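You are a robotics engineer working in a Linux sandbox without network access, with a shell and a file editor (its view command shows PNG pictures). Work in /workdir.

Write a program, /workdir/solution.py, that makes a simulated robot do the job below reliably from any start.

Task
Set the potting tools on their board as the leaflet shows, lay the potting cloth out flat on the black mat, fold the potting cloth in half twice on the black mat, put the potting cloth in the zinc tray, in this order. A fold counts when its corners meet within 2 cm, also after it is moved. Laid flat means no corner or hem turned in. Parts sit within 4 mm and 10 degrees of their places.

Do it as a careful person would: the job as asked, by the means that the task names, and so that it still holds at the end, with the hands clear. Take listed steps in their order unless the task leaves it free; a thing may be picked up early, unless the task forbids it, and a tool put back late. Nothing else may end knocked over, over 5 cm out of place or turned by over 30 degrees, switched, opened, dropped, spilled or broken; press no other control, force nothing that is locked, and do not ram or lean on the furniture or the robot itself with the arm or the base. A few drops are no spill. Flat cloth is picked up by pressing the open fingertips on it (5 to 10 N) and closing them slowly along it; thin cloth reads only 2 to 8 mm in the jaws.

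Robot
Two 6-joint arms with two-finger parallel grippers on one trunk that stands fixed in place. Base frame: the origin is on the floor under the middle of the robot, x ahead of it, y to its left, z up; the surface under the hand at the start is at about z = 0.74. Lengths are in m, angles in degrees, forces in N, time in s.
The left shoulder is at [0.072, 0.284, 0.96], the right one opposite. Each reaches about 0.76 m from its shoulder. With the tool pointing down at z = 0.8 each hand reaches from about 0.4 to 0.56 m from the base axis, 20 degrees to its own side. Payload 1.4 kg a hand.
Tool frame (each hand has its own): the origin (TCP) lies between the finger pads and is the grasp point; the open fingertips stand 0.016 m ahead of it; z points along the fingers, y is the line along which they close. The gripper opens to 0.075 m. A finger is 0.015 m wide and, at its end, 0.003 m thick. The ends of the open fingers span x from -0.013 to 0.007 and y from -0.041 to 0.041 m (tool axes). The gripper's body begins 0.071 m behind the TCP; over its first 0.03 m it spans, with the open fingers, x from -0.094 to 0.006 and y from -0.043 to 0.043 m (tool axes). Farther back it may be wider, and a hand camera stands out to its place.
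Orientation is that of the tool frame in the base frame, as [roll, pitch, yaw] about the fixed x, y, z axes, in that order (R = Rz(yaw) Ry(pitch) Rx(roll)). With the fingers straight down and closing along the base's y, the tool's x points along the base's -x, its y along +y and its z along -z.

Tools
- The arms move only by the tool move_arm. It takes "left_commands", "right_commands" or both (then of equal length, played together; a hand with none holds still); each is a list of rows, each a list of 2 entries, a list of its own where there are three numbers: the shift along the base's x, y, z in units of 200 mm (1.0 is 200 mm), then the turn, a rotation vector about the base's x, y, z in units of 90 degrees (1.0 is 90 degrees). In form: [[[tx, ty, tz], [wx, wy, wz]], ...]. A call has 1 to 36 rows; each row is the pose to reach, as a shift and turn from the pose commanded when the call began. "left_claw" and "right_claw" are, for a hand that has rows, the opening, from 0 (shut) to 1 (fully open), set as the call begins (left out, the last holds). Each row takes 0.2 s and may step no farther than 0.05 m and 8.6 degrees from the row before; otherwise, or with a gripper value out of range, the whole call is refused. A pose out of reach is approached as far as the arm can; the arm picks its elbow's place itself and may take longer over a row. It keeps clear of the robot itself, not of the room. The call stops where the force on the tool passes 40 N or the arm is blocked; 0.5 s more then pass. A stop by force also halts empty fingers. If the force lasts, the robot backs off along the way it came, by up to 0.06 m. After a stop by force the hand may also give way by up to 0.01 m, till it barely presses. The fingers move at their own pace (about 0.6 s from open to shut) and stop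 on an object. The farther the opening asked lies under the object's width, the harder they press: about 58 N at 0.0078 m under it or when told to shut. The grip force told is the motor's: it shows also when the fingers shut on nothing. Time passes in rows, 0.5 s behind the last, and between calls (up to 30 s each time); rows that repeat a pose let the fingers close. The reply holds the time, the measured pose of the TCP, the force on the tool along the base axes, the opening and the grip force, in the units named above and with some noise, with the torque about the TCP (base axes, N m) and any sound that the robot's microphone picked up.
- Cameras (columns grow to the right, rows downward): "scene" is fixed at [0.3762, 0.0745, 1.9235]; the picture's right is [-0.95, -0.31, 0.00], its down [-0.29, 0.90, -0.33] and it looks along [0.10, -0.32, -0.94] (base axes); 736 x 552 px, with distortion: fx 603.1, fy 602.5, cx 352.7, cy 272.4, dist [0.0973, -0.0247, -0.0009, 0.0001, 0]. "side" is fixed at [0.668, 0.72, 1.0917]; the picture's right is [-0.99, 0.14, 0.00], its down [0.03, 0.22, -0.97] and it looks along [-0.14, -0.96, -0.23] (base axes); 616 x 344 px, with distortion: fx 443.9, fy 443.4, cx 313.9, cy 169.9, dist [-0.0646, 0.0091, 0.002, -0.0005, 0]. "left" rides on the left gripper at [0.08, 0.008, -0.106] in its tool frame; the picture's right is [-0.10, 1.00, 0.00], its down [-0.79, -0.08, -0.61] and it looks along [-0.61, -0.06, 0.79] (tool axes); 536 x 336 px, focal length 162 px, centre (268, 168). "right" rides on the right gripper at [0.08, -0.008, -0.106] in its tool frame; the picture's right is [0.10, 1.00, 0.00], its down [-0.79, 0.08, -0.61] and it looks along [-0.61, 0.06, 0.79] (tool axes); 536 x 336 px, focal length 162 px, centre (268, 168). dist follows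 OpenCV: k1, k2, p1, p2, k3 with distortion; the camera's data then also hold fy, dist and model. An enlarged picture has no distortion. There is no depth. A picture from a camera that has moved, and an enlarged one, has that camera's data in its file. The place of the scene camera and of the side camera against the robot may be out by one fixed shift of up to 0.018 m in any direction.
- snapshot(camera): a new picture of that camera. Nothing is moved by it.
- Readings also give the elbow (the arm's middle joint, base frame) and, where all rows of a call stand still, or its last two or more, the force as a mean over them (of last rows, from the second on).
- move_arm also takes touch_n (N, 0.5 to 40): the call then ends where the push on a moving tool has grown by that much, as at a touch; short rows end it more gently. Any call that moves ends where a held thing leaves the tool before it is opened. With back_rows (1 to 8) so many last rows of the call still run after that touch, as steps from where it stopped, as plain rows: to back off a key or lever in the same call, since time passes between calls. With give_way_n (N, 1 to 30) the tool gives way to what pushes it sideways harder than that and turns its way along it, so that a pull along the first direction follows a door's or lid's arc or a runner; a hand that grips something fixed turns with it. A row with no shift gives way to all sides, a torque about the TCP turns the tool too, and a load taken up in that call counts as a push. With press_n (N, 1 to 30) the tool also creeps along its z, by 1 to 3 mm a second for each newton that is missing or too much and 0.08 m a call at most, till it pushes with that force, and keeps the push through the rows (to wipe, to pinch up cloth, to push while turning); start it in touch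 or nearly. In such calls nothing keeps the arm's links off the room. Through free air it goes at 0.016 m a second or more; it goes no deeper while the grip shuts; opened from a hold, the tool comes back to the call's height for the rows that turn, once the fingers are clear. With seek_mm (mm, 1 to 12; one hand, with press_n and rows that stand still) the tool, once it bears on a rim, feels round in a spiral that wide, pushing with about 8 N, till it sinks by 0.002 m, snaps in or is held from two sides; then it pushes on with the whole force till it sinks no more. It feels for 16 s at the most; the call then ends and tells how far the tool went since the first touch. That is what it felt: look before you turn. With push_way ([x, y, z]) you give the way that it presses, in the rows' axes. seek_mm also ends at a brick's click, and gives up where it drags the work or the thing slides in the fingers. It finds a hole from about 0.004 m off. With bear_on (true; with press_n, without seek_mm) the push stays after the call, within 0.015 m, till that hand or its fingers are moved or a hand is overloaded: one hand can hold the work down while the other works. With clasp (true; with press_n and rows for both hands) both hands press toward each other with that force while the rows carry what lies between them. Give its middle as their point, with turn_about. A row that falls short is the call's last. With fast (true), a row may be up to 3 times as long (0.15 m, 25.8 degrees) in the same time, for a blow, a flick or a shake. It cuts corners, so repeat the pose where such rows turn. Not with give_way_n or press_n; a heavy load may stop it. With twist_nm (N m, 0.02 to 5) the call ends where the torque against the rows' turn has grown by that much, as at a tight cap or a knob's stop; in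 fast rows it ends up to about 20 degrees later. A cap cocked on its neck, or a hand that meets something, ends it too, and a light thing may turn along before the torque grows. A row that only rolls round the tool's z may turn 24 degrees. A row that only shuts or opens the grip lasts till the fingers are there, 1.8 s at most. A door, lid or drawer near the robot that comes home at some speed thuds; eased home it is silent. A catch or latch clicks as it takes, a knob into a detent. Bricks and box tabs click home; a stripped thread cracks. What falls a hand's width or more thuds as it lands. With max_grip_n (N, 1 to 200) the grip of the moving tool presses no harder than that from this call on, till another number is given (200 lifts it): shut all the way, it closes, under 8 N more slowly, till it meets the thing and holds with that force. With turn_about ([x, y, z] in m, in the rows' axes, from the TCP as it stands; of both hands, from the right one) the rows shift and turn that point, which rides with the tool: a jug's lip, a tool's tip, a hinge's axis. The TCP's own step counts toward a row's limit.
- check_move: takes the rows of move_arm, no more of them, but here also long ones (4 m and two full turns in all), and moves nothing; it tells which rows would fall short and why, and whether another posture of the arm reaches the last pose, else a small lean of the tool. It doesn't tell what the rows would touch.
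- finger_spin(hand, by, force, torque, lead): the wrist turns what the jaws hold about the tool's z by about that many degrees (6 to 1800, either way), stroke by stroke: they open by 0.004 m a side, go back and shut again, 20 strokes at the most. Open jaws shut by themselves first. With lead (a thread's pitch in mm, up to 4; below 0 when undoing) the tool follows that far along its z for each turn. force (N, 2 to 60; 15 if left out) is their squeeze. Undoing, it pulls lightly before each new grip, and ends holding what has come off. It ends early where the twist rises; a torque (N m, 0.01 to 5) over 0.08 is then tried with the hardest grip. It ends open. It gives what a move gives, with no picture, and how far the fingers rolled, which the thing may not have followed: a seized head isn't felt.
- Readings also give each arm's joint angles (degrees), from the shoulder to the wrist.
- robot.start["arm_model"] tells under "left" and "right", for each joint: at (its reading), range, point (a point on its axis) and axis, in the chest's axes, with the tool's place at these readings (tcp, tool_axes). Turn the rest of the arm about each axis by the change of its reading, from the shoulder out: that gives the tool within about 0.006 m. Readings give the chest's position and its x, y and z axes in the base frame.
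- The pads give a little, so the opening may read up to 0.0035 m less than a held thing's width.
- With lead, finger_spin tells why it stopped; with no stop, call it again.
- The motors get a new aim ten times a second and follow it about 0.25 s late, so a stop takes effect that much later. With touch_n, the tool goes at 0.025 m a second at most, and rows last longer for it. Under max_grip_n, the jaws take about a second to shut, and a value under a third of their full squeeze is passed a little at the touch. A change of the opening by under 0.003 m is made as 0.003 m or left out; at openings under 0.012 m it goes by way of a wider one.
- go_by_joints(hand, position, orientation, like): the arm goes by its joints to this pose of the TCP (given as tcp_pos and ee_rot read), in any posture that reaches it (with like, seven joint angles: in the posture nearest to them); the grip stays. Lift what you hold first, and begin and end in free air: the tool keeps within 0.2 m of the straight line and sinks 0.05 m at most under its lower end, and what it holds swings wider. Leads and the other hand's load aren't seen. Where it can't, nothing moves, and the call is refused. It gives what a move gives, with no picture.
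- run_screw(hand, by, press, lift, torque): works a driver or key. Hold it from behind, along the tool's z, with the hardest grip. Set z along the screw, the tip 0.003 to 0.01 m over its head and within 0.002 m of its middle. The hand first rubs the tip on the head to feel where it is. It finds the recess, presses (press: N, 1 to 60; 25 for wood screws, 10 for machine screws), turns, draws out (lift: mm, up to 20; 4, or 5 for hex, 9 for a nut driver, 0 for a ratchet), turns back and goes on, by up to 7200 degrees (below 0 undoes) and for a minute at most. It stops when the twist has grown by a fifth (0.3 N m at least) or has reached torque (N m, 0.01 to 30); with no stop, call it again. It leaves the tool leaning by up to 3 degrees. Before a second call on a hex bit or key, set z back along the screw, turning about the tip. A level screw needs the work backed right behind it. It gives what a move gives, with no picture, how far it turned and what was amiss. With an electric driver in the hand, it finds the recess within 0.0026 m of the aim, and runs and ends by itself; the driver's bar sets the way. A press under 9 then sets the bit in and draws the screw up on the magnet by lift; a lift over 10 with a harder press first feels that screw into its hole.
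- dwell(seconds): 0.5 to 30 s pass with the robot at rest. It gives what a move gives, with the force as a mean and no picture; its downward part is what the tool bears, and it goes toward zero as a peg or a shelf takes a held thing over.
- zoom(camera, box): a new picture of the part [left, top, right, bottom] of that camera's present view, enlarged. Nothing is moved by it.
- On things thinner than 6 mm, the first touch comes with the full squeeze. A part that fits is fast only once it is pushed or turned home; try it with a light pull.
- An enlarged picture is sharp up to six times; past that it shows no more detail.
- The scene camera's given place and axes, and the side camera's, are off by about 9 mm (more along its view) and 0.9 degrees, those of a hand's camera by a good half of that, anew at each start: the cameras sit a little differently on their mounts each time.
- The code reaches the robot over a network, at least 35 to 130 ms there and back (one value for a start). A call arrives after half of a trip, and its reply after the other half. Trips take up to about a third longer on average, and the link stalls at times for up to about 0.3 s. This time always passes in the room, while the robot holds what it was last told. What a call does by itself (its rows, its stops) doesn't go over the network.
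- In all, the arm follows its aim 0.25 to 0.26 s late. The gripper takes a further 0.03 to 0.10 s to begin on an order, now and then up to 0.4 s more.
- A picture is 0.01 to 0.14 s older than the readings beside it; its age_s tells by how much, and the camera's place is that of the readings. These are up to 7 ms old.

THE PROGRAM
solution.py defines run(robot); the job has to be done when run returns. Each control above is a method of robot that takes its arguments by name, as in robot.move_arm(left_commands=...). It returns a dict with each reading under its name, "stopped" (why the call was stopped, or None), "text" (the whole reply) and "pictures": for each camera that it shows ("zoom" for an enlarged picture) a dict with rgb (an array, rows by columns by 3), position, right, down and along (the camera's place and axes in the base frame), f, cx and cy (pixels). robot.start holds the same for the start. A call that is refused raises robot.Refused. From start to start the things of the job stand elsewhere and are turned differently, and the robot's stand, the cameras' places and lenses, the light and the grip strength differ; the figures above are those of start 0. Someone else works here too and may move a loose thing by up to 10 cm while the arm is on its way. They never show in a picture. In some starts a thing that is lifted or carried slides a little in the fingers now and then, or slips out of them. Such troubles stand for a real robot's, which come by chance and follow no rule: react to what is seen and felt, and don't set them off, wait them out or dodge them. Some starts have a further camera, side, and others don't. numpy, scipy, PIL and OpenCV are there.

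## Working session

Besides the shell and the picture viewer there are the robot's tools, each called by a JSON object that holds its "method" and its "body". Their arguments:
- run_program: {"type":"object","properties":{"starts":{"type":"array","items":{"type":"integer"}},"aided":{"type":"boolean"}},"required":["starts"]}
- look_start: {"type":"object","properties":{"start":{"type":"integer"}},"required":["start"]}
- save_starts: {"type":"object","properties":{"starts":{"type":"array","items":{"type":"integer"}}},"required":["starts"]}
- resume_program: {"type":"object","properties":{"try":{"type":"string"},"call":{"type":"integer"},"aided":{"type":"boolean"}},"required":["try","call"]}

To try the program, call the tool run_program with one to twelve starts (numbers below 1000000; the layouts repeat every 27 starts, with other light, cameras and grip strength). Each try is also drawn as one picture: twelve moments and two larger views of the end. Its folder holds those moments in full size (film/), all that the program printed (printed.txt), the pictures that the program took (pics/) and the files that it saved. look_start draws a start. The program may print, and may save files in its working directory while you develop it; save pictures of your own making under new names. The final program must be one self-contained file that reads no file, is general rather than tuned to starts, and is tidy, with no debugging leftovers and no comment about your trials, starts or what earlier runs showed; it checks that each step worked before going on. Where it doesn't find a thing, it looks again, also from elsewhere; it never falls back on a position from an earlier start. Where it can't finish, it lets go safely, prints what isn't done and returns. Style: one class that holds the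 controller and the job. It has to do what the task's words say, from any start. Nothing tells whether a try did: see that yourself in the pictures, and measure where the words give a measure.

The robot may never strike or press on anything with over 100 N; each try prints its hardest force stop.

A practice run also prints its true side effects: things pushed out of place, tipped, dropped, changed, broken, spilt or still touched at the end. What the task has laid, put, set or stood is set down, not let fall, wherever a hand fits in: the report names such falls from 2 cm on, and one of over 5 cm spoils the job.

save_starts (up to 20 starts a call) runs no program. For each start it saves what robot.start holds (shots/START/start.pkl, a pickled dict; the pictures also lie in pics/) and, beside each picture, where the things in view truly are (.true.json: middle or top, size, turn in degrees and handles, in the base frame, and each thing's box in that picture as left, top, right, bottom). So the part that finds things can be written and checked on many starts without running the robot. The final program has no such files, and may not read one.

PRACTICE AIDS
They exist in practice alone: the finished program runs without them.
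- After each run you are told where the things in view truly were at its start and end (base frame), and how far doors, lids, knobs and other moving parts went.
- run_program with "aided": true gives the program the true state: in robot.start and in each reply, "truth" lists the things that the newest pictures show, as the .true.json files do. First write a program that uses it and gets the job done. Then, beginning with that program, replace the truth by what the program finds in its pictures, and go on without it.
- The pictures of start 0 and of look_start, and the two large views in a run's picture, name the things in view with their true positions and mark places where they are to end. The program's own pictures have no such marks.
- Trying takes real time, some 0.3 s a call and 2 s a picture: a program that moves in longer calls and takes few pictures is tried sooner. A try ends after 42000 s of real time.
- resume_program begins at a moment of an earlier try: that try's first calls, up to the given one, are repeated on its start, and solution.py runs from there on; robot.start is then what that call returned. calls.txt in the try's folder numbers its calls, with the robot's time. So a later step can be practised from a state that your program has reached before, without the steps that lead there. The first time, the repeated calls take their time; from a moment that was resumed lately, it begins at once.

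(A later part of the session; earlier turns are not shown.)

```bash
cd /workdir; python3 fm.py 3 .7
```

```text
restored /workdir/runs/012_start1/ck_61.pkl 0.0004123105625617644
start corners [[0.552, 0.169, 0.746], [0.427, 0.162, 0.778], [0.265, -0.07, 0.748], [0.487, 0.046, 0.778]] 0.33 0.791 t 121.9 n 63
   [stop] 68 stopped in row 6 (left hand): the force on the tool changed by as much
touch [0.41  0.149 0.745] [0.2, 1.0, 3.3]
press [0.41  0.149 0.744] [-0.1, 0.2, 4.6]
shut [0.41  0.149 0.743] [-1.5, -0.4, 8.6] 0.0 2.4
shut corners [[0.553, 0.169, 0.745], [0.436, 0.156, 0.755], [0.266, -0.063, 0.749], [0.486, 0.045, 0.779]] tcp [0.408 0.151 0.759] [ 0.009 -0.526  1.008] 0.0 0.03
up corners [[0.553, 0.169, 0.744], [0.435, 0.158, 0.758], [0.266, -0.063, 0.749], [0.487, 0.045, 0.779]] tcp [0.403 0.155 0.795] [ 0.009 -0.526  1.008] 0.0 0.03
laid corners [[0.553, 0.169, 0.744], [0.435, 0.158, 0.758], [0.266, -0.063, 0.749], [0.487, 0.045, 0.779]] 0.33 0.791 t 153.8 n 79
UNREACH right [0.462 0.041 0.842] -0.28986751650898546
UNREACH line right [0.462 0.041 0.764] -0.2014771800527726
UNREACH line right [0.462 0.041 0.732] -0.07063752131879039
   [stop] 84 stopped in row 4 (right hand): the force on the tool changed by as muc
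touch [0.467 0.027 0.753] [-2.9, -2.9, 0.9]
press [0.47  0.031 0.754] [-0.1, -0.6, 1.6]
shut [0.471 0.032 0.75 ] [-2.9, -0.1, 8.2] 0.0022 11.0
shut corners [[0.553, 0.169, 0.745], [0.436, 0.158, 0.758], [0.269, -0.065, 0.749], [0.488, 0.054, 0.747]] tcp [0.013 0.533 0.994] [0.463 0.041 0.76 ] 0.03 0.0022
up corners [[0.556, 0.169, 0.745], [0.44, 0.157, 0.758], [0.275, -0.065, 0.749], [0.485, 0.055, 0.749]] tcp [0.013 0.533 0.994] [0.46  0.029 0.782] 0.03 0.002
laid corners [[0.566, 0.16, 0.745], [0.508, 0.081, 0.774], [0.321, -0.082, 0.749], [0.556, -0.104, 0.754]] 0.31 0.792 t 189.0 n 95
CHECKPOINT  call 96 clock 190.8
160.68069458007812
```

View /workdir/tmp/m.png

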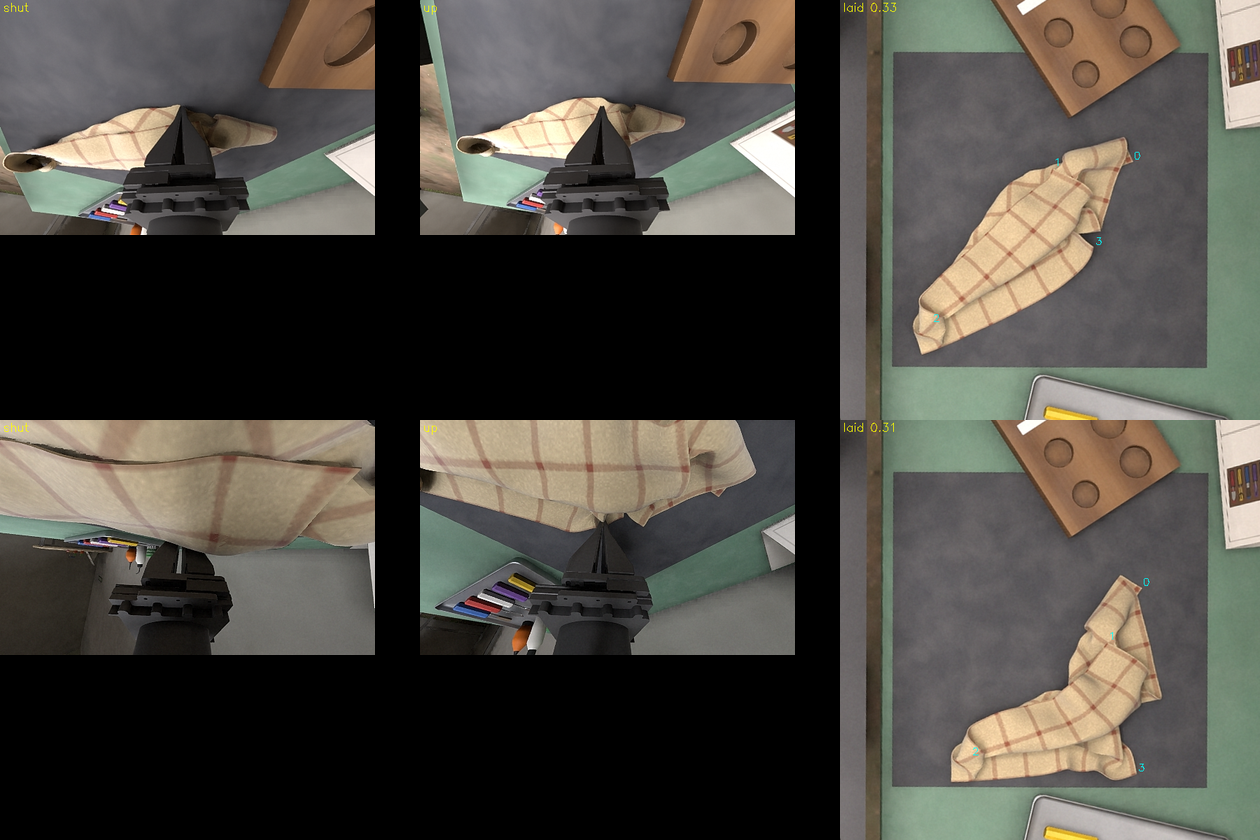

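```bash
cd /workdir
cat t10.py; which gcc cc g++; nproc
```

```text
from dev import *
D=pickle.load(open(last()[0]+'/log.pkl','rb'));ims=[]
for k,(T,g,z) in enumerate(D['hull'][:4]):
    c=NS(**z);res=.0005
    if k in(1,2): F=T@pose(np.array([[1,0,0],[0,0,-1],[0,1,0.]]));rng=(-.12,.12)   # x right, z up
    else: F=T@pose(np.array([[0,0,1],[1,0,0],[0,1,0.]]),[-.02,0,0]);rng=(-.12,.12)
    im=ortho(c,F,*rng,-.22,.03,res);im=(255*(im/255.)**.6).astype(np.uint8)
    for x in np.arange(-.12,.121,.02):
        for y in np.arange(-.22,.03,.02): cv2.circle(im,(int((x+.12)/res),int((.03-y)/res)),2 if abs(x)<.001 or abs(y)<.001 else 1,(255,255,0),-1)
    ims.append(im);print(apply(inverse(T),c.T[:3,3]))
montage(ims,'tmp/a.png',4)
montage([z['rgb'] for n,c,z in D['items']],'tmp/b.png',4,.85)
2which: no gcc in (/usr/local/sbin:/usr/local/bin:/usr/sbin:/usr/bin:/sbin:/bin)
which: no cc in (/usr/local/sbin:/usr/local/bin:/usr/sbin:/usr/bin:/sbin:/bin)
which: no g++ in (/usr/local/sbin:/usr/local/bin:/usr/sbin:/usr/bin:/sbin:/bin)
```

View /workdir/tmp/a.png

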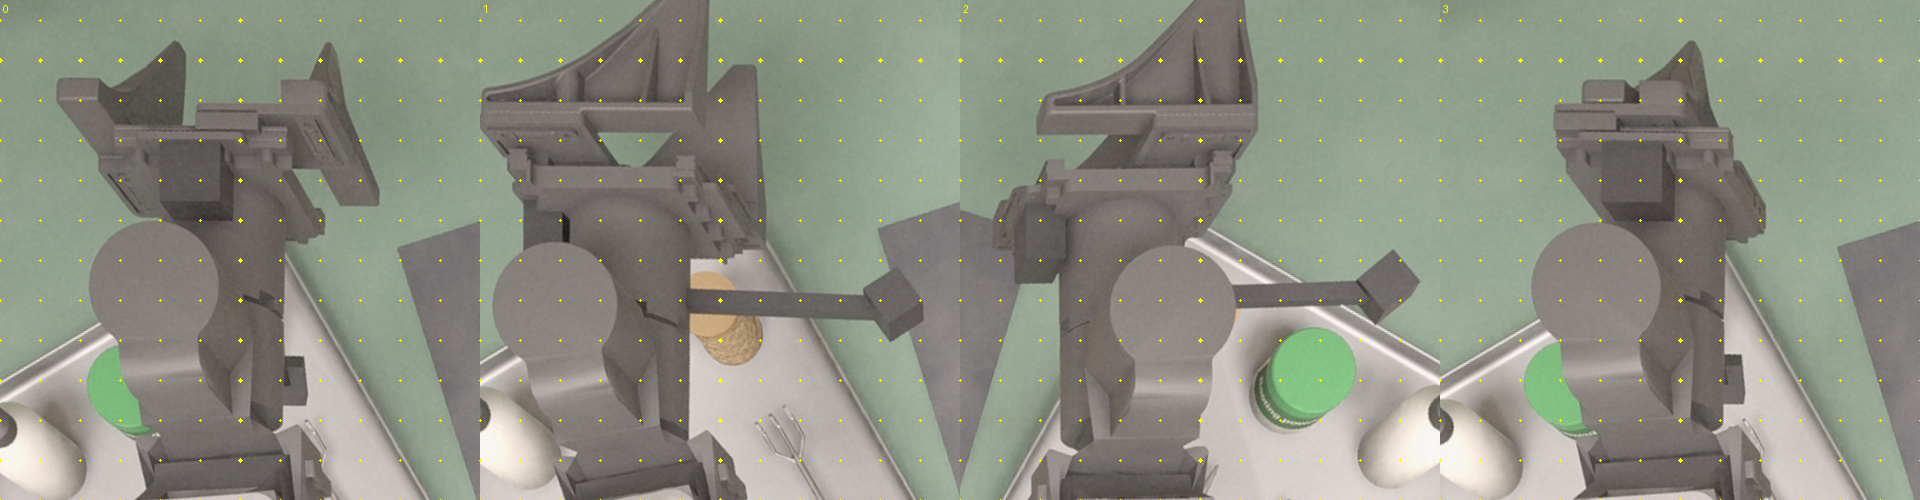

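View /workdir/tmp/b.png

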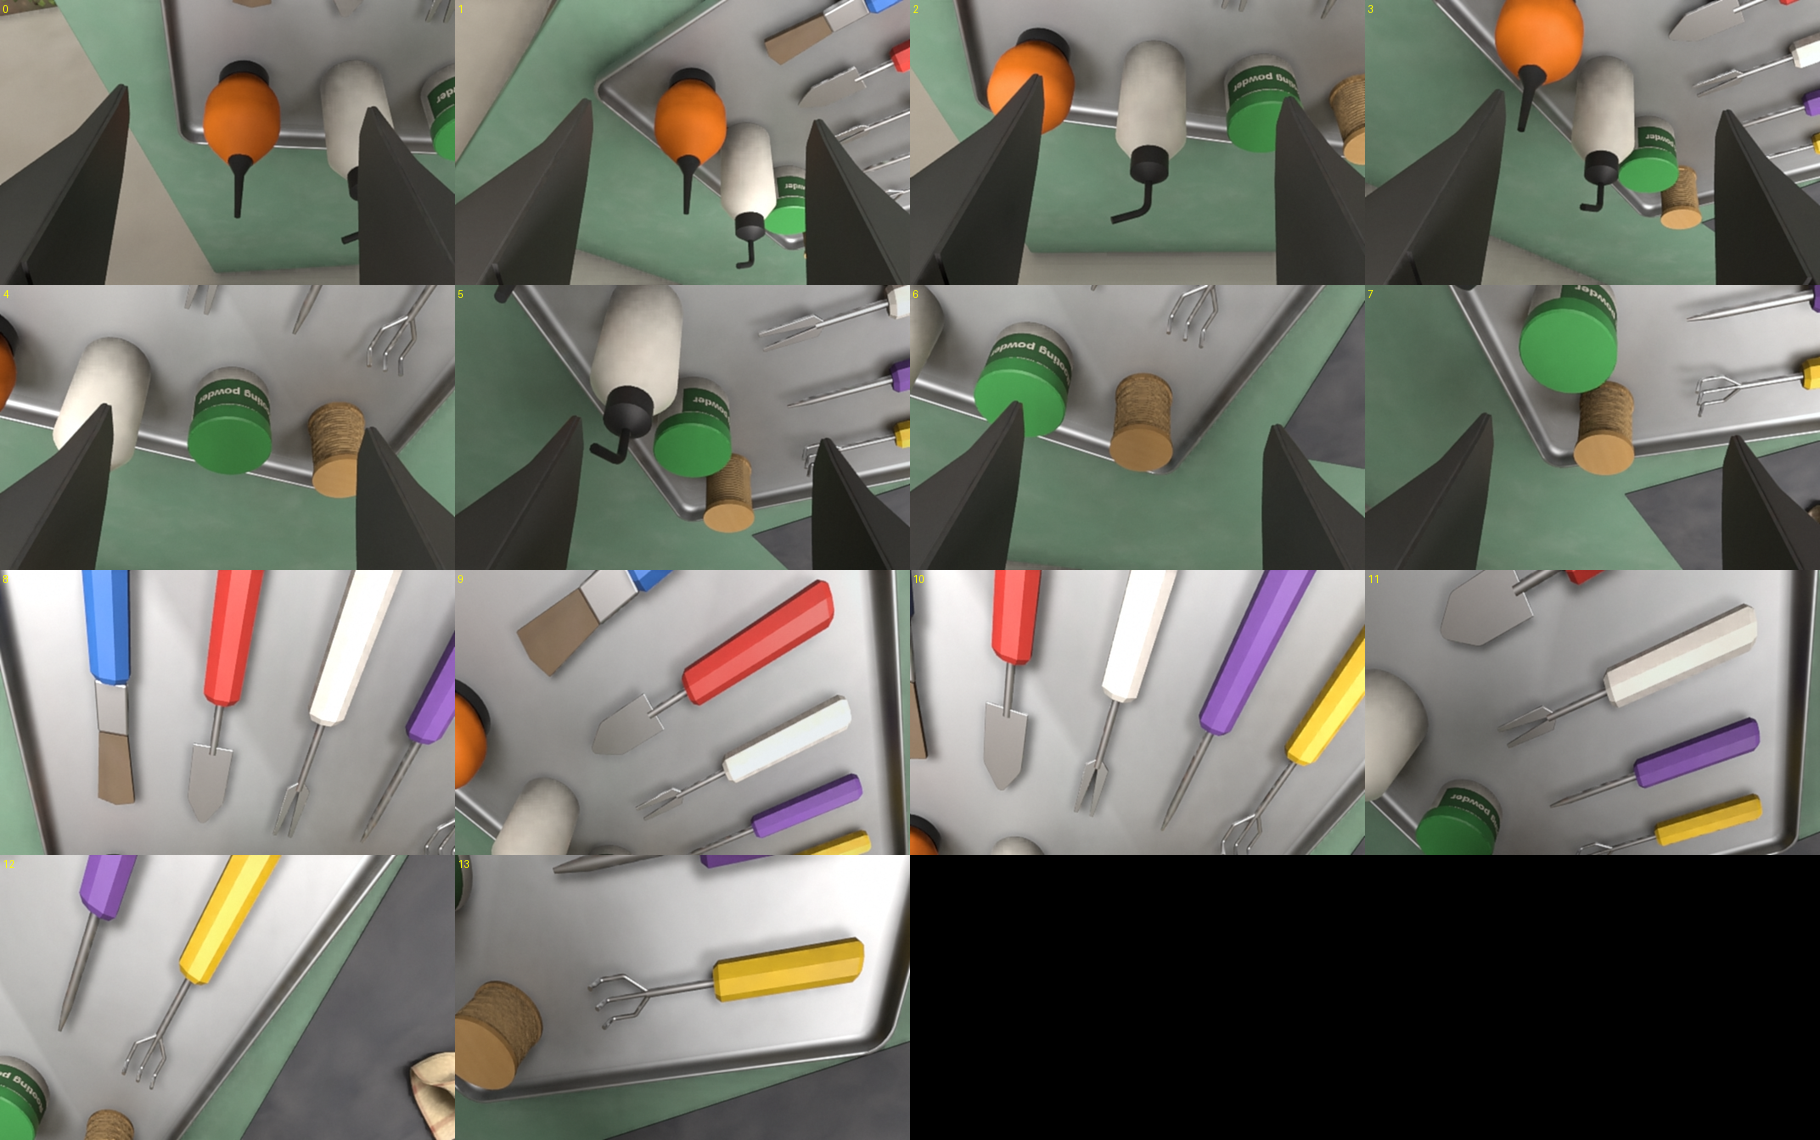

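```bash
cd /workdir && cat > src/d_space.py <<'E'


# ---------------------------------------------------------------- free space

def solid(T, half, radius=0.0):
    """A box with this pose and half size, grown sideways by a radius; with no width it is a cylinder."""
    return NS(T=T, half=np.asarray(half, float), radius=radius)


def distance_to(s, points):
    d = np.abs((points - s.T[:3, 3]) @ s.T[:3, :3]) - s.half
    x, y, z = d[..., 0], d[..., 1], d[..., 2]
    side = np.hypot(np.maximum(x, 0), np.maximum(y, 0)) + np.minimum(np.maximum(x, y), 0) - s.radius
    return np.hypot(np.maximum(side, 0), np.maximum(z, 0)) + np.minimum(np.maximum(side, z), 0)


def hand_balls(gap):
    """Balls (x, y, z, radius) that fill out a gripper with this opening, its wrist and its camera, in the tool frame."""
    balls = []
    for s, (z, back, thick) in itertools.product((1, -1), FINGER):
        r = thick / 2
        xs = np.linspace(back + r, 0.007 - r, math.ceil((0.007 - back) / max(0.012, thick)) + 1)
        balls += [(x, s * (gap / 2 + r), z - r * (z > 0.01), r) for x in xs]
    balls += [(x, y, -0.073, 0.014) for x in np.linspace(-0.083, -0.005, 4) for y in np.linspace(-0.033, 0.033, 4)]
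    balls += [(-0.044, 0, z, 0.033) for z in (-0.1, -0.13)] + [(-0.088, 0, -0.1, 0.02), (*WRIST_IN_TOOL, 0.052)]
    return np.array(balls + [(x, 0, -0.12, 0.013) for x in (0.0, 0.025, 0.05, 0.07)] + [(0.093, 0, -0.117, 0.024)])


def arm_balls(hand, q):
    """Centres (... x n x 3) and radii of balls along the upper arm, the forearm and the wrist link."""
    joints = arm_joints(hand, q)
    centres = [joints[..., i, :] * (1 - s) + joints[..., i + 1, :] * s
               for i, s in ((0, 0.4), (0, 0.7), (1, 0), (1, 0.2), (1, 0.4), (1, 0.6), (1, 0.8), (2, 0), (2, 0.5))]
    return np.stack(centres, -2), np.array([0.04, 0.04, 0.055, 0.055, 0.05, 0.045, 0.045, 0.045, 0.045])


def placed(T, points):
    """The points under each of the poses (m x n x 3)."""
    return points @ np.swapaxes(T[..., :3, :3], -1, -2) + T[..., None, :3, 3]


def least_distance(solids, centres, radii):
    """For each of m sets of balls, the least distance to any of the solids."""
    least = np.full(len(centres), 0.2)
    middle = centres.mean(1)
    size = np.linalg.norm(centres - middle[:, None], axis=2).max(1) + radii.max()
    for s in solids:
        near = distance_to(s, middle) - size < least
        if near.any():
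            least[near] = np.minimum(least[near], (distance_to(s, centres[near]) - radii).min(1))
    return least
E
python3 - <<'E'
import re
p='/workdir/src/c_body.py';s=open(p).read()
s=s.replace("FULL_GAP, TIP = 0.075, 0.016\n","""FULL_GAP, TIP = 0.075, 0.016
FINGERTIP = np.array([0.0, 0.0, TIP])
# Sections of a finger: height along the tool's z, x of its back edge, and thickness.
FINGER = ((0.016, -0.005, 0.003), (0.008, -0.012, 0.005), (0.0, -0.018, 0.008), (-0.009, -0.028, 0.011),
          (-0.019, -0.042, 0.015), (-0.03, -0.066, 0.018), (-0.047, -0.096, 0.024))
""")
open(p,'w').write(s)
E
cat > src/h_plan.py <<'E'

    # ------------------------------------------------------------ keeping clear

    def solids(self, skip=()):
        found = {"platform": [solid(pose(p=PLATFORM[0]), PLATFORM[1])]}
        found["table"] = [solid(pose(p=[0, 0, TABLE_Z - 0.1]), (3, 3, 0.1))]
        found.update(self.furniture())
        return [s for name, parts in found.items() if name not in skip for s in parts]

    def furniture(self):
        F = self.table_frame()
        return {"board": [solid(shifted(self.board, -UP * 0.02), (*BOARD_HALF, 0.02))],
                "tray": [solid(self.tray, (*TRAY_HALF, 0.13))],
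                "leaflet": [solid(F @ pose(turn([0, 0.55, 0]), [0.38, 0.335, 0.1]), (0.06, 0.25, 0.17))],
                "wall": [solid(F @ pose(p=[0.97, 0, 0]), (0.5, 3, 3))]}

    def clearance(self, hand, T, q, gap, skip=(), load=None):
        """Least distance of an arm, at true tool poses T with angles q, from the things round it and the other arm."""
        balls = hand_balls(gap) if load is None else np.vstack([hand_balls(gap), load])
        centres, solids = placed(T, balls[:, :3]), self.solids(skip)
        links, link_radii = arm_balls(hand, q)
        least = np.minimum(least_distance(solids, centres, balls[:, 3]), least_distance(solids, links, link_radii))
        if OTHER[hand] not in skip:
            other = OTHER[hand]
            theirs = hand_balls(self.gap(other))[::3]
            others, other_radii = arm_balls(other, self.motor_angles(other))
            others = np.vstack([others, apply(self.where(other), theirs[:, :3]), SHOULDER[other], SHOULDER[other] - 0.06 * UP])
            other_radii = np.r_[other_radii, theirs[:, 3] + 0.01, 0.06, 0.06]
            mine, radii = np.concatenate([centres[:, ::3], links], 1), np.r_[balls[::3, 3] + 0.01, link_radii]
            for centre, radius in zip(others, other_radii):
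                least = np.minimum(least, (np.linalg.norm(mine - centre, axis=2) - radii).min(1) - radius)
        foot = solid(pose(p=SHOULDER[hand] - 0.05 * UP), (0, 0, 0.1), 0.055)
        return np.minimum(least, least_distance([foot], centres, balls[:, 3]))

    def pose_quality(self, hand, T, gap, skip=(), load=None):
        """Joint slack and clearance for true tool poses; poses out of reach get no clearance."""
        q, slack = self.angles_for(hand, T)
        room, ok = np.full(len(T), -1.0), slack > 0.02
        if ok.any():
            room[ok] = self.clearance(hand, T[ok], q[ok], gap, skip, load)
        return slack, room

    def travel(self, hand, goal, gap=None, load=None, skip=(), **options):
        """Swings an arm to these motor angles, by way of a raised posture where the direct way is not clear."""
        start, gap = self.motor_angles(hand), self.gap(hand) if gap is None else gap
        width = max(gap, self.gap(hand))

        def room(route):
            q = np.concatenate([np.linspace(a, b, int(np.abs(b - a).max() / 0.04) + 2) for a, b in zip(route, route[1:])])
            T = np.array([true_pose(hand, self.errors[hand], x, 0.0) for x in q])
            clear = self.clearance(hand, T, q, width, skip, load)
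            from_start, to_goal = (np.linalg.norm(T[:, :3, 3] - T[i, :3, 3], axis=1) for i in (0, -1))
            wanted = np.minimum(0.03, np.minimum(clear[0] - 0.004 + 0.1 * from_start, clear[-1] - 0.004 + 0.1 * to_goal))
            return (clear - wanted).min()

        def raised(q, by):
            return np.clip(q - by * np.array([0, 1.0, 0.2, -0.8, 0, 0]), JOINT_LOW + 0.05, JOINT_HIGH - 0.05)

        def folded(q):
            return np.r_[q[0], PARKED[1:4] - [0.25, 0, 0.25], PARKED[4], q[5]]

        routes = [[start, goal]] + [[start, raised((start + goal) / 2, by), goal] for by in (0.2, 0.45)]
        routes += [[start, raised(start, by), raised(goal, by), goal] for by in (0.2, 0.45)]
        routes += [[start, raised(start, 0.25), folded(start), folded(goal), raised(goal, 0.25), goal]]
        route = next((r for r in routes if room(r) >= 0), None) or max(routes, key=room)
        path = [q for a, b in zip(route, route[1:]) for q in self.swing(hand, b, a)]
        return self.play({hand: path}, None if load is not None else {hand: gap}, free=True, **options)
E
python3 - <<'E'
p='/workdir/src/g_arms.py';s=open(p).read()
s=s.replace("""        goal = np.radians([-100, -5, 105, 70, 90, 0])
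        self.play({h: self.swing(h, goal) for h in hands}, free=True)""","""        self.play({h: self.swing(h, PARKED) for h in hands}, free=True)""")
open(p,'w').write(s)
p='/workdir/src/c_body.py';s=open(p).read()
s=s.replace("FULL_GAP, TIP =","PARKED = np.radians([-100, -5, 105, 70, 90, 0])\nFULL_GAP, TIP =")
open(p,'w').write(s)
E
python3 -c "
exec(open('dev.py').read());print(len(hand_balls(.03)))"
```

```text
85
```

```bash
cd /workdir && cat >> src/d_space.py <<'E'


# Tool axes for an arm that points along x: every roll, with leans outward and to either side.
STANCES = np.array([turn([side, 0, 0]) @ hand_axes(yaw, lean, 0.0) for yaw in np.radians(np.arange(-112, 113, 14))
                    for lean in np.radians(np.arange(-24, 101, 8)) for side in np.radians([-22, 0, 22])])


def tip_poses(R, points):
    """Tool poses with these axes that put the fingertips at the points."""
    T = np.tile(np.eye(4), (len(R), 1, 1))
    T[:, :3, :3], T[:, :3, 3] = R, points - R @ FINGERTIP
    return T


def waypoints(corners, spacing):
    """The polylines of one or two hands (hands x corners x 3), cut up evenly in step with each other."""
    corners = np.asarray(corners, float)
    parts = [corners[:, :1]]
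    for i in range(corners.shape[1] - 1):
        count = math.ceil(np.linalg.norm(corners[:, i + 1] - corners[:, i], axis=1).max() / spacing + 1e-6)
        s = (np.arange(count)[None, :, None] + 1) / count
        parts.append(corners[:, i, None] * (1 - s) + corners[:, i + 1, None] * s)
    return np.concatenate(parts, 1)
E
cat >> src/h_plan.py <<'E'

    def tip(self, hand):
        return apply(self.where(hand), FINGERTIP)

    def plan_carry(self, hand, points, start, yaws=None, gap=0.01):
        """Tool poses that lead the fingertips from a start pose through the points, and the plan's cost."""
        last = self.angles_for(hand, start)[0][None]
        totals, layers = np.zeros(1), []
        for i, p in enumerate(points):
            T = tip_poses(turn([0, 0, heading(p - SHOULDER[hand])]) @ STANCES, p)
            q, slack = self.angles_for(hand, T)
            T, q, slack = T[slack > 0.04], q[slack > 0.04], slack[slack > 0.04]
            if not len(T):
                return None, math.inf
            room = self.clearance(hand, T, q, gap, skip=("table", OTHER[hand]))
            body = hand_balls(gap)
            body = body[body[:, 2] < -0.02]
            room = np.minimum(room, (placed(T, body[:, :3])[..., 2] - body[:, 3]).min(1) - MAT_Z + 0.012)
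            cost = 0.5 * (1 + T[:, 2, 2]) + 3 * np.maximum(0.2 - slack, 0) + 60 * np.maximum(0.03 - room, 0) + 50 * (room < 0.008)
            if yaws is not None:
                cost += 0.5 * (1 - T[:, :2, 1] @ direction(yaws[i] + math.pi / 2))
            steps = totals + 4 * (((q[:, None] - last) * [1, 1, 1, 1, 1, 0.6]) ** 2).sum(2)
            layers.append((T, steps.argmin(1)))
            totals, last = steps.min(1) + cost, q
        k, poses = totals.argmin(), []
        for T, back in layers[::-1]:
            poses.insert(0, T[k])
            k = back[k]
        return poses, float(totals.min())

    def follow(self, plans, step=0.03, **options):
        """Leads one or both hands through their poses in step with each other."""
        last, paths = {h: self.where(h) for h in plans}, {h: [] for h in plans}
        for goals in zip(*plans.values()):
            goals = dict(zip(plans, goals))
            count = max(len(self.line(h, goals[h], step, last[h])) for h in plans)
            for h in plans:
                between = [blend(last[h], goals[h], (i + 1) / count) for i in range(count)]
                tips = np.linspace(apply(last[h], FINGERTIP), apply(goals[h], FINGERTIP), count + 1)[1:]
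                paths[h] += list(self.angles_for(h, tip_poses(np.array(between)[:, :3, :3], tips))[0])
            last = goals
        return self.play(paths, **{"free": True, **options})

    def carry(self, routes, step=0.03, yaws=None, **options):
        """Leads the fingertips of one or both hands along polylines; returns False if there is no clear way."""
        points = waypoints([[self.tip(h), *routes[h]] for h in routes], 0.06)[:, 1:]
        plans = {}
        for h, p in zip(routes, points):
            now = heading(self.where(h)[:, 1]) - math.pi / 2
            wish = now + wrap(yaws[h] - now) * np.linspace(0, 1, len(p) + 1)[1:] if yaws else np.full(len(p), now)
            plans[h], cost = self.plan_carry(h, p, self.where(h), wish)
            if cost > 50:
                return False
        self.follow(plans, step, **options)
        return True
E
cat > src/p_cloth.py <<'E'

    # ------------------------------------------------------------ handling the cloth

    def pinch_pose(self, hand, point, across, gap, play=0.35):
        """The best tool pose that sets both fingertips on the mat, closing about along a heading, and its cost."""
        options = [(off, hand_axes(across + off + side, lean)) for off in np.linspace(-play, play, 5)
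                   for side in (-math.pi / 2, math.pi / 2) for lean in np.radians(np.arange(-32, 37, 4))]
        T = tip_poses(np.array([R for _, R in options]), lift_to(point, MAT_Z))
        slack, room = self.pose_quality(hand, T, gap, skip=("table",))
        above = pose(p=0.06 * UP) @ T
        slack = np.minimum(slack, self.angles_for(hand, above)[1])
        cost = (np.abs([off for off, _ in options]) + 4 * (1 + T[:, 2, 2]) + 4 * np.maximum(0.25 - slack, 0)
                + 60 * np.maximum(0.03 - room, 0) + 50 * ((slack < 0.03) | (room < 0.006)))
        return T[cost.argmin()], float(cost.min())

    def pinch(self, hand, T, gap, press=7, grip=45, rows=7):
        """Presses the open fingertips on the cloth, shuts them and lifts a little; tells whether they hold cloth."""
        self.travel(hand, self.angles_for(hand, shifted(T, 0.09 * UP))[0], gap, still=0)
        self.follow({hand: [shifted(T, 0.012 * UP)]}, 0.03)
        self.follow({hand: [shifted(T, -0.003 * UP)]}, 0.008, free=False)
        still = {hand + "_commands": [[[0, 0, 0], [0, 0, 0]]] * rows, "press_n": press, "push_way": [0, 0, -1]}
        self.reading = self.robot.move_arm(**{**still, hand + "_commands": still[hand + "_commands"][:3]})
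        self.pressed = self.tip(hand)
        self.reading = self.robot.move_arm(**still, **{hand + "_claw": 0.0}, max_grip_n=grip)
        self.shut = self.tip(hand)
        self.aim[hand], self.aim_lost[hand] = self.motor_angles(hand), True
        self.follow({hand: [shifted(self.where(hand), 0.05 * UP)]}, 0.02)
        return self.gap(hand) > 0.0008

    def let_go(self, hands, gap=0.045):
        self.play({h: [self.motor_angles(h) + self.errors[h][6:12] * self.sense[h]] for h in hands}, dict.fromkeys(hands, gap), 2)
        self.carry({h: [self.tip(h) + 0.1 * UP] for h in hands}, 0.03, still=0)
E
cat > exp/c4.py <<'E'
def stretch(j,limit=.46):
    for _ in range(1):
        a,b=j.tip('left'),j.tip('right');u=unit((a-b)*[1,1,0]);d=(limit-norm(a-b))/2
        r=j.carry({'left':[a+u*d],'right':[b-u*d]},.02,touch_n=5,free=False)
        log('stretch',r,norm(a-b),norm(j.tip('left')-j.tip('right')),j.reading['left_ft_force'],j.reading['right_ft_force'],j.gap('left'),j.gap('right'))
def two(j,P,dirs,gap):
    for h in HANDS:
        T,c=j.pinch_pose(h,P[h],dirs[h],gap);ok=j.pinch(h,T,gap)
        log(h,'pinch cost',round(c,2),'lean',round(np.degrees(np.arccos(-T[2,2]))),ok,j.gap(h),(j.pressed-apply(T,FINGERTIP))*1e3,(j.shut-apply(T,FINGERTIP))*1e3)
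        side(j,'lift',h)
    c=j.mat[:3,3];w=norm(j.tip('left')-j.tip('right'))/2
    log(j.carry({h:[j.tip(h)+[0,0,.1],c+[.05,SIDE[h]*max(w,.11),.34]] for h in HANDS}))
    stretch(j);w=norm(j.tip('left')-j.tip('right'))/2-.005
    side(j,'hang','scene')
    log(j.carry({h:[c+[.17,SIDE[h]*w,.33],c+[-.13,SIDE[h]*w,.05],c+[-.17,SIDE[h]*w,.012]] for h in HANDS}))
    j.let_go(HANDS);j.park()
def run(robot):
    t0=time.time()
    j=PottingJob(Counted(robot))
    j.park(); j.survey(); m=j.calibrate(); checkpoint(j); log('real',time.time()-t0,time.time())
    C=top(j,'start');mid=np.array(j.robot.truth['potting cloth']['centre'])
    P={};D={}
    for h,k in (('left',0),('right',2)):
        d=unit((mid-C[k])[:2]);P[h]=C[k,:2]+.015*d;D[h]=heading(d)
    two(j,P,D,.055)
    top(j,'laid');checkpoint(j);log('real',time.time()-t0,time.time())
E
./mk.sh clib c4
```

```text
(no output)
```

{"method": "run_program", "body": {"starts": [1,13,26,16], "aided": true}}

```text
start 1: the program ran to its end; ended at 139 s after 67 calls; force stops 0; side effects: none; picture: runs/014_start1/film.png
truly, at the start (base frame, m): tool board middle [0.442, 0.427, 0.751], turned -147.0 degrees; red mini spade middle [0.462, -0.362, 0.753], turned -13.0 degrees; yellow mini rake middle [0.497, -0.204, 0.754], turned -13.0 degrees; blue mini brush middle [0.448, -0.414, 0.753], turned -13.0 degrees; purple mini dibber middle [0.484, -0.256, 0.753], turned -13.0 degrees; white mini fork middle [0.474, -0.309, 0.753], turned -13.0 degrees; squeeze bottle middle [0.593, -0.374, 0.807], turned -103.0 degrees; air blower middle [0.576, -0.446, 0.8], turned -103.0 degrees; sealed powder tub middle [0.609, -0.302, 0.767], turned -103.0 degrees; twine spool middle [0.625, -0.23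, 0.769], turned -103.0 degrees; potting cloth middle [0.44, 0.089, 0.764], its own corners [[0.339, 0.162, 0.743], [0.428, 0.092, 0.743], [0.546, 0.012, 0.743], [0.366, 0.131, 0.77]], 20% lying open; black mat top [0.436, 0.1, 0.742], turned -90.0 degrees; kit tray top [0.518, -0.319, 0.744], turned -103.0 degrees; zinc tray middle [0.518, -0.319, 0.748], turned -103.0 degrees
truly, at the end (base frame, m): tool board middle [0.442, 0.427, 0.751], turned -147.0 degrees; red mini spade middle [0.462, -0.362, 0.753], turned -13.0 degrees; yellow mini rake middle [0.497, -0.204, 0.754], turned -13.0 degrees; blue mini brush middle [0.448, -0.414, 0.753], turned -13.0 degrees; purple mini dibber middle [0.484, -0.256, 0.753], turned -13.0 degrees; white mini fork middle [0.474, -0.309, 0.753], turned -13.0 degrees; squeeze bottle middle [0.593, -0.374, 0.807], turned -103.0 degrees; air blower middle [0.576, -0.446, 0.8], turned -103.0 degrees; sealed powder tub middle [0.609, -0.302, 0.767], turned -103.0 degrees; twine spool middle [0.625, -0.23, 0.769], turned -103.0 degrees; potting cloth middle [0.323, 0.106, 0.745], its own corners [[0.236, 0.32, 0.745], [0.492, 0.117, 0.743], [0.248, -0.154, 0.741], [0.45, 0.08, 0.743]], 51% lying open; black mat top [0.436, 0.1, 0.742], turned -90.0 degrees; kit tray top [0.518, -0.319, 0.744], turned -103.0 degrees

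start 13: the program ran to its end; ended at 127 s after 66 calls; force stops 0; side effects: none; picture: runs/014_start13/film.png
truly, at the start (base frame, m): tool board middle [0.419, 0.427, 0.75], turned -46.0 degrees; red mini spade middle [0.375, -0.384, 0.754], turned -20.0 degrees; yellow mini rake middle [0.428, -0.231, 0.756], turned -20.0 degrees; blue mini brush middle [0.355, -0.434, 0.754], turned -19.0 degrees; purple mini dibber middle [0.409, -0.282, 0.755], turned -20.0 degrees; white mini fork middle [0.393, -0.334, 0.754], turned -20.0 degrees; squeeze bottle middle [0.503, -0.412, 0.808], turned -110.0 degrees; air blower middle [0.479, -0.482, 0.8], turned -110.0 degrees; sealed powder tub middle [0.528, -0.342, 0.769], turned -110.0 degrees; twine spool middle [0.553, -0.273, 0.771], turned -110.0 degrees; potting cloth middle [0.432, 0.008, 0.764], its own corners [[0.34, 0.112, 0.747], [0.425, 0.008, 0.743], [0.529, -0.088, 0.743], [0.39, 0.084, 0.769]], 22% lying open; black mat top [0.436, 0.0, 0.742], turned -90.0 degrees; kit tray top [0.436, -0.349, 0.745], turned -110.0 degrees; zinc tray middle [0.436, -0.349, 0.749], turned -110.0 degrees
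truly, at the end (base frame, m): tool board middle [0.419, 0.427, 0.75], turned -46.0 degrees; red mini spade middle [0.375, -0.384, 0.754], turned -20.0 degrees; yellow mini rake middle [0.428, -0.231, 0.756], turned -20.0 degrees; blue mini brush middle [0.355, -0.434, 0.754], turned -19.0 degrees; purple mini dibber middle [0.409, -0.282, 0.755], turned -20.0 degrees; white mini fork middle [0.393, -0.334, 0.754], turned -20.0 degrees; squeeze bottle middle [0.503, -0.412, 0.808], turned -110.0 degrees; air blower middle [0.479, -0.482, 0.8], turned -110.0 degrees; sealed powder tub middle [0.528, -0.342, 0.769], turned -110.0 degrees; twine spool middle [0.553, -0.273, 0.771], turned -110.0 degrees; potting cloth middle [0.471, 0.028, 0.754], its own corners [[0.529, 0.285, 0.741], [0.47, 0.036, 0.743], [0.407, -0.213, 0.755], [0.48, 0.008, 0.744]], 30% lying open; black mat top [0.436, 0.0, 0.742], turned -90.0 degrees; kit tray top [0.436, -0.349, 0.745], turned -110.0 degrees

start 26: the program ran to its end; ended at 150 s after 68 calls; force stops 0; side effects: none; picture: runs/014_start26/film.png
truly, at the start (base frame, m): tool board middle [0.524, 0.33, 0.751], turned 157.0 degrees; red mini spade middle [0.414, -0.475, 0.753], turned -12.0 degrees; yellow mini rake middle [0.447, -0.317, 0.754], turned -12.0 degrees; blue mini brush middle [0.4, -0.527, 0.753], turned -12.0 degrees; purple mini dibber middle [0.435, -0.369, 0.753], turned -12.0 degrees; white mini fork middle [0.425, -0.422, 0.753], turned -12.0 degrees; squeeze bottle middle [0.545, -0.486, 0.807], turned -102.0 degrees; air blower middle [0.529, -0.559, 0.8], turned -102.0 degrees; sealed powder tub middle [0.56, -0.414, 0.767], turned -102.0 degrees; twine spool middle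 [0.576, -0.342, 0.769], turned -102.0 degrees; potting cloth middle [0.555, -0.045, 0.767], its own corners [[0.461, 0.036, 0.744], [0.549, -0.06, 0.743], [0.64, -0.163, 0.743], [0.507, 0.006, 0.772]], 19% lying open; black mat top [0.486, 0.0, 0.742], turned -90.0 degrees; kit tray top [0.469, -0.432, 0.744], turned -102.0 degrees; zinc tray middle [0.469, -0.432, 0.748], turned -102.0 degrees
truly, at the end (base frame, m): tool board middle [0.524, 0.33, 0.751], turned 157.0 degrees; red mini spade middle [0.414, -0.475, 0.753], turned -12.0 degrees; yellow mini rake middle [0.447, -0.317, 0.754], turned -12.0 degrees; blue mini brush middle [0.4, -0.527, 0.753], turned -12.0 degrees; purple mini dibber middle [0.435, -0.369, 0.753], turned -12.0 degrees; white mini fork middle [0.425, -0.422, 0.753], turned -12.0 degrees; squeeze bottle middle [0.545, -0.486, 0.807], turned -102.0 degrees; air blower middle [0.529, -0.559, 0.8], turned -102.0 degrees; sealed powder tub middle [0.56, -0.414, 0.767], turned -102.0 degrees; twine spool middle [0.576, -0.342, 0.769], turned -102.0 degrees; potting cloth middle [0.479, -0.146, 0.755], its own corners [[0.507, -0.089, 0.743], [0.588, -0.173, 0.775], [0.383, -0.136, 0.749], [0.502, -0.187, 0.743]], 38% lying open; black mat top [0.486, 0.0, 0.742], turned -90.0 degrees; kit tray top [0.469, -0.432, 0.744], turned -102.0 degrees

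start 16: the program ran to its end; ended at 130 s after 66 calls; force stops 0; side effects: none; picture: runs/014_start16/film.png
truly, at the start (base frame, m): tool board middle [0.379, 0.268, 0.751], turned 43.0 degrees; red mini spade middle [0.453, -0.461, 0.753], turned 154.0 degrees; yellow mini rake middle [0.383, -0.607, 0.754], turned 154.0 degrees; blue mini brush middle [0.479, -0.413, 0.753], turned 154.0 degrees; purple mini dibber middle [0.407, -0.558, 0.753], turned 154.0 degrees; white mini fork middle [0.429, -0.509, 0.753], turned 154.0 degrees; squeeze bottle middle [0.329, -0.418, 0.807], turned 64.0 degrees; air blower middle [0.362, -0.352, 0.8], turned 64.0 degrees; sealed powder tub middle [0.296, -0.485, 0.767], turned 64.0 degrees; twine spool middle [0.264, -0.551, 0.769], turned 64.0 degrees; potting cloth middle [0.444, -0.108, 0.768], its own corners [[0.386, 0.001, 0.75], [0.437, -0.094, 0.743], [0.509, -0.23, 0.746], [0.403, -0.024, 0.778]], 19% lying open; black mat top [0.386, -0.05, 0.742], turned -90.0 degrees; kit tray top [0.389, -0.489, 0.744], turned 64.0 degrees; zinc tray middle [0.389, -0.489, 0.748], turned 64.0 degrees
truly, at the end (base frame, m): tool board middle [0.379, 0.268, 0.751], turned 43.0 degrees; red mini spade middle [0.453, -0.461, 0.753], turned 154.0 degrees; yellow mini rake middle [0.383, -0.607, 0.754], turned 154.0 degrees; blue mini brush middle [0.479, -0.413, 0.753], turned 154.0 degrees; purple mini dibber middle [0.407, -0.558, 0.753], turned 154.0 degrees; white mini fork middle [0.429, -0.509, 0.753], turned 154.0 degrees; squeeze bottle middle [0.329, -0.418, 0.807], turned 64.0 degrees; air blower middle [0.362, -0.352, 0.8], turned 64.0 degrees; sealed powder tub middle [0.296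, -0.485, 0.767], turned 64.0 degrees; twine spool middle [0.264, -0.551, 0.769], turned 64.0 degrees; potting cloth middle [0.408, -0.256, 0.764], its own corners [[0.372, -0.134, 0.743], [0.441, -0.229, 0.743], [0.371, -0.246, 0.81], [0.337, -0.217, 0.743]], 16% lying open; black mat top [0.386, -0.05, 0.742], turned -90.0 degrees; kit tray top [0.389, -0.489, 0.744], turned 64.0 degrees
```

```bash
cd /workdir; cat > fm.py <<'E'
import sys,glob,os
from tools_m import montage
d=sorted(glob.glob('/workdir/runs/*'));k=os.path.basename(d[-1])[:3] if len(sys.argv)<4 else sys.argv[3]
ds=[x for x in d if os.path.basename(x).startswith(k)]
cols=int(sys.argv[1]) if len(sys.argv)>1 else 3; sc=float(sys.argv[2]) if len(sys.argv)>2 else .7
F=[];L=[]
for x in ds:
    print('==',x[14:]);print(open(x+'/dev.txt').read()[-(9000//len(ds)):])
    f=sorted(glob.glob(x+'/f_*.png'));F+=f;L+=['\n\n'+x[18:]]*len(f)
if F: montage(F,'/workdir/tmp/m.png',cols,sc,L)
E
python3 fm.py 5 .5
```

```text
== 014_start1
CHECKPOINT  call 41 clock 78.5
real 67.20865821838379 1798894414.1231642
start corners [[0.339, 0.162, 0.743], [0.428, 0.092, 0.743], [0.546, 0.012, 0.743], [0.366, 0.131, 0.77]] 0.2 0.805 t 78.5 n 43
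left pinch cost 0.0 lean 0 True 0.002 [3.361 1.605 4.334] [15.024 -3.822  3.729]
lift corners [[0.355, 0.159, 0.785], [0.434, 0.097, 0.743], [0.546, 0.012, 0.743], [0.372, 0.14, 0.771]] tcp [0.352 0.158 0.799] [ 0.012 -0.525  0.993] 0.002 0.075
right pinch cost 0.52 lean 24 True 0.002 [3.559 3.772 1.166] [ 8.644  9.539 -0.075]
lift corners [[0.355, 0.159, 0.785], [0.434, 0.097, 0.743], [0.537, 0.0, 0.743], [0.377, 0.136, 0.776]] tcp [0.351 0.158 0.799] [0.525 0.016 0.767] 0.002 0.002
True
stretch True 0.24391462368134545 0.4392306899306624 [-2.1, -2.3, -0.5] [2.7, 2.7, 2.4] 0.002 0.0015
hang corners [[0.476, 0.314, 1.075], [0.477, 0.124, 0.834], [0.491, -0.125, 1.033], [0.459, 0.093, 0.845]] tcp [0.472 0.314 1.086] [ 0.451 -0.128  1.072] 0.002 0.0015
True
laid corners [[0.236, 0.32, 0.745], [0.492, 0.117, 0.743], [0.248, -0.154, 0.741], [0.45, 0.08, 0.743]] 0.51 0.766 t 137.3 n 66
CHECKPOINT  call 67 clock 139.1
real 244.81764101982117 1798894591.7321484

== 014_start13
CHECKPOINT  call 41 clock 78.8
real 68.57905340194702 1798894414.3647406
start corners [[0.34, 0.112, 0.747], [0.425, 0.008, 0.743], [0.529, -0.088, 0.743], [0.39, 0.084, 0.769]] 0.22 0.808 t 78.8 n 43
left pinch cost 0.0 lean 0 True 0.0018 [-0.203 -1.062 -1.559] [ 7.589 -9.297 -2.001]
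lift corners [[0.348, 0.107, 0.788], [0.424, 0.008, 0.743], [0.529, -0.087, 0.743], [0.385, 0.085, 0.765]] tcp [0.347 0.101 0.789] [ 0.018 -0.534  0.991] 0.0018 0.0749
right pinch cost 0.96 lean 8 True 0.0021 [ 4.472  2.446 -1.274] [ 6.57   7.15  -2.307]
lift corners [[0.348, 0.107, 0.788], [0.424, 0.008, 0.743], [0.521, -0.069, 0.762], [0.387, 0.072, 0.767]] tcp [0.347 0.101 0.789] [ 0.519 -0.074  0.776] 0.0018 0.0021
True
stretch True 0.26767037831448687 0.4562513133646092 [3.1, -1.0, 1.1] [2.0, 1.6, 0.4] 0.0018 0.0021
hang corners [[0.479, 0.23, 1.082], [0.459, 0.0, 0.811], [0.472, -0.236, 1.049], [0.458, -0.032, 0.847]] tcp [0.48  0.223 1.079] [ 0.444 -0.235  1.065] 0.0018 0.0021
False
laid corners [[0.529, 0.285, 0.741], [0.47, 0.036, 0.743], [0.407, -0.213, 0.755], [0.48, 0.008, 0.744]] 0.3 0.779 t 125.8 n 65
CHECKPOINT  call 66 clock 127.4
real 202.39297103881836 1798894548.178659

== 014_start16
CHECKPOINT  call 41 clock 78.5
real 68.01544642448425 1798894414.7244217
start corners [[0.386, 0.001, 0.75], [0.437, -0.094, 0.743], [0.509, -0.23, 0.746], [0.403, -0.024, 0.778]] 0.19 0.815 t 78.5 n 43
left pinch cost 0.0 lean 0 False 0.0 [-0.783 -1.263  3.488] [  6.424 -11.415   2.11 ]
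lift corners [[0.376, 0.009, 0.744], [0.436, -0.09, 0.743], [0.509, -0.229, 0.746], [0.406, -0.016, 0.767]] tcp [ 0.386 -0.009  0.779] [ 0.016 -0.547  0.995] 0.0 0.0752
right pinch cost 0.0 lean 0 True 0.0016 [1.79  1.138 0.228] [ 1.691  1.239 -0.07 ]
lift corners [[0.375, 0.008, 0.744], [0.436, -0.09, 0.743], [0.504, -0.214, 0.769], [0.409, -0.022, 0.771]] tcp [ 0.385 -0.009  0.779] [ 0.499 -0.218  0.785] 0.0 0.0016
True
stretch True 0.26061613858581834 0.4637149439211332 [2.9, -1.0, 0.9] [2.5, 1.3, 2.4] 0.0 0.0016
hang corners [[0.374, -0.134, 0.743], [0.443, -0.231, 0.743], [0.445, -0.271, 1.082], [0.343, -0.226, 0.773]] tcp [0.416 0.189 1.082] [ 0.432 -0.276  1.092] 0.0 0.0016
False
laid corners [[0.372, -0.134, 0.743], [0.441, -0.229, 0.743], [0.371, -0.246, 0.81], [0.337, -0.217, 0.743]] 0.16 0.819 t 128.1 n 65
CHECKPOINT  call 66 clock 129.6
real 193.5464367866516 1798894540.2554123

== 014_start26
CHECKPOINT  call 42 clock 83.1
real 70.11500191688538 1798894417.094921
start corners [[0.461, 0.036, 0.744], [0.549, -0.06, 0.743], [0.64, -0.163, 0.743], [0.507, 0.006, 0.772]] 0.19 0.828 t 83.1 n 44
left pinch cost 0.0 lean 0 False 0.0 [ 3.084 -0.853  4.354] [13.135 -7.213  3.731]
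lift corners [[0.456, 0.05, 0.743], [0.549, -0.06, 0.743], [0.64, -0.162, 0.743], [0.497, 0.014, 0.761]] tcp [0.469 0.033 0.775] [ 0.026 -0.541  0.992] 0.0 0.0751
right pinch cost 0.64 lean 28 True 0.0031 [5.265 2.006 0.426] [19.401  6.917 -0.753]
lift corners [[0.455, 0.044, 0.746], [0.549, -0.059, 0.743], [0.639, -0.17, 0.755], [0.512, -0.006, 0.784]] tcp [0.468 0.034 0.775] [ 0.628 -0.151  0.765] 0.0 0.0031
True
   [stop] 60 stopped in row 3 (right hand): the force on the tool changed by as muc
stretch True 0.2743824104185566 0.3302141711812521 [-0.1, 0.6, 0.0] [-0.4, 0.2, 0.0] 0.0 0.0031
hang corners [[0.483, -0.025, 0.743], [0.507, -0.156, 0.743], [0.576, -0.156, 1.069], [0.509, -0.137, 0.862]] tcp [0.518 0.17  1.079] [ 0.512 -0.165  1.076] 0.0 0.0031
True
laid corners [[0.507, -0.089, 0.743], [0.588, -0.173, 0.775], [0.383, -0.136, 0.749], [0.502, -0.187, 0.743]] 0.38 0.796 t 148.2 n 67
CHECKPOINT  call 68 clock 149.8
real 233.50899982452393 1798894580.488919
```

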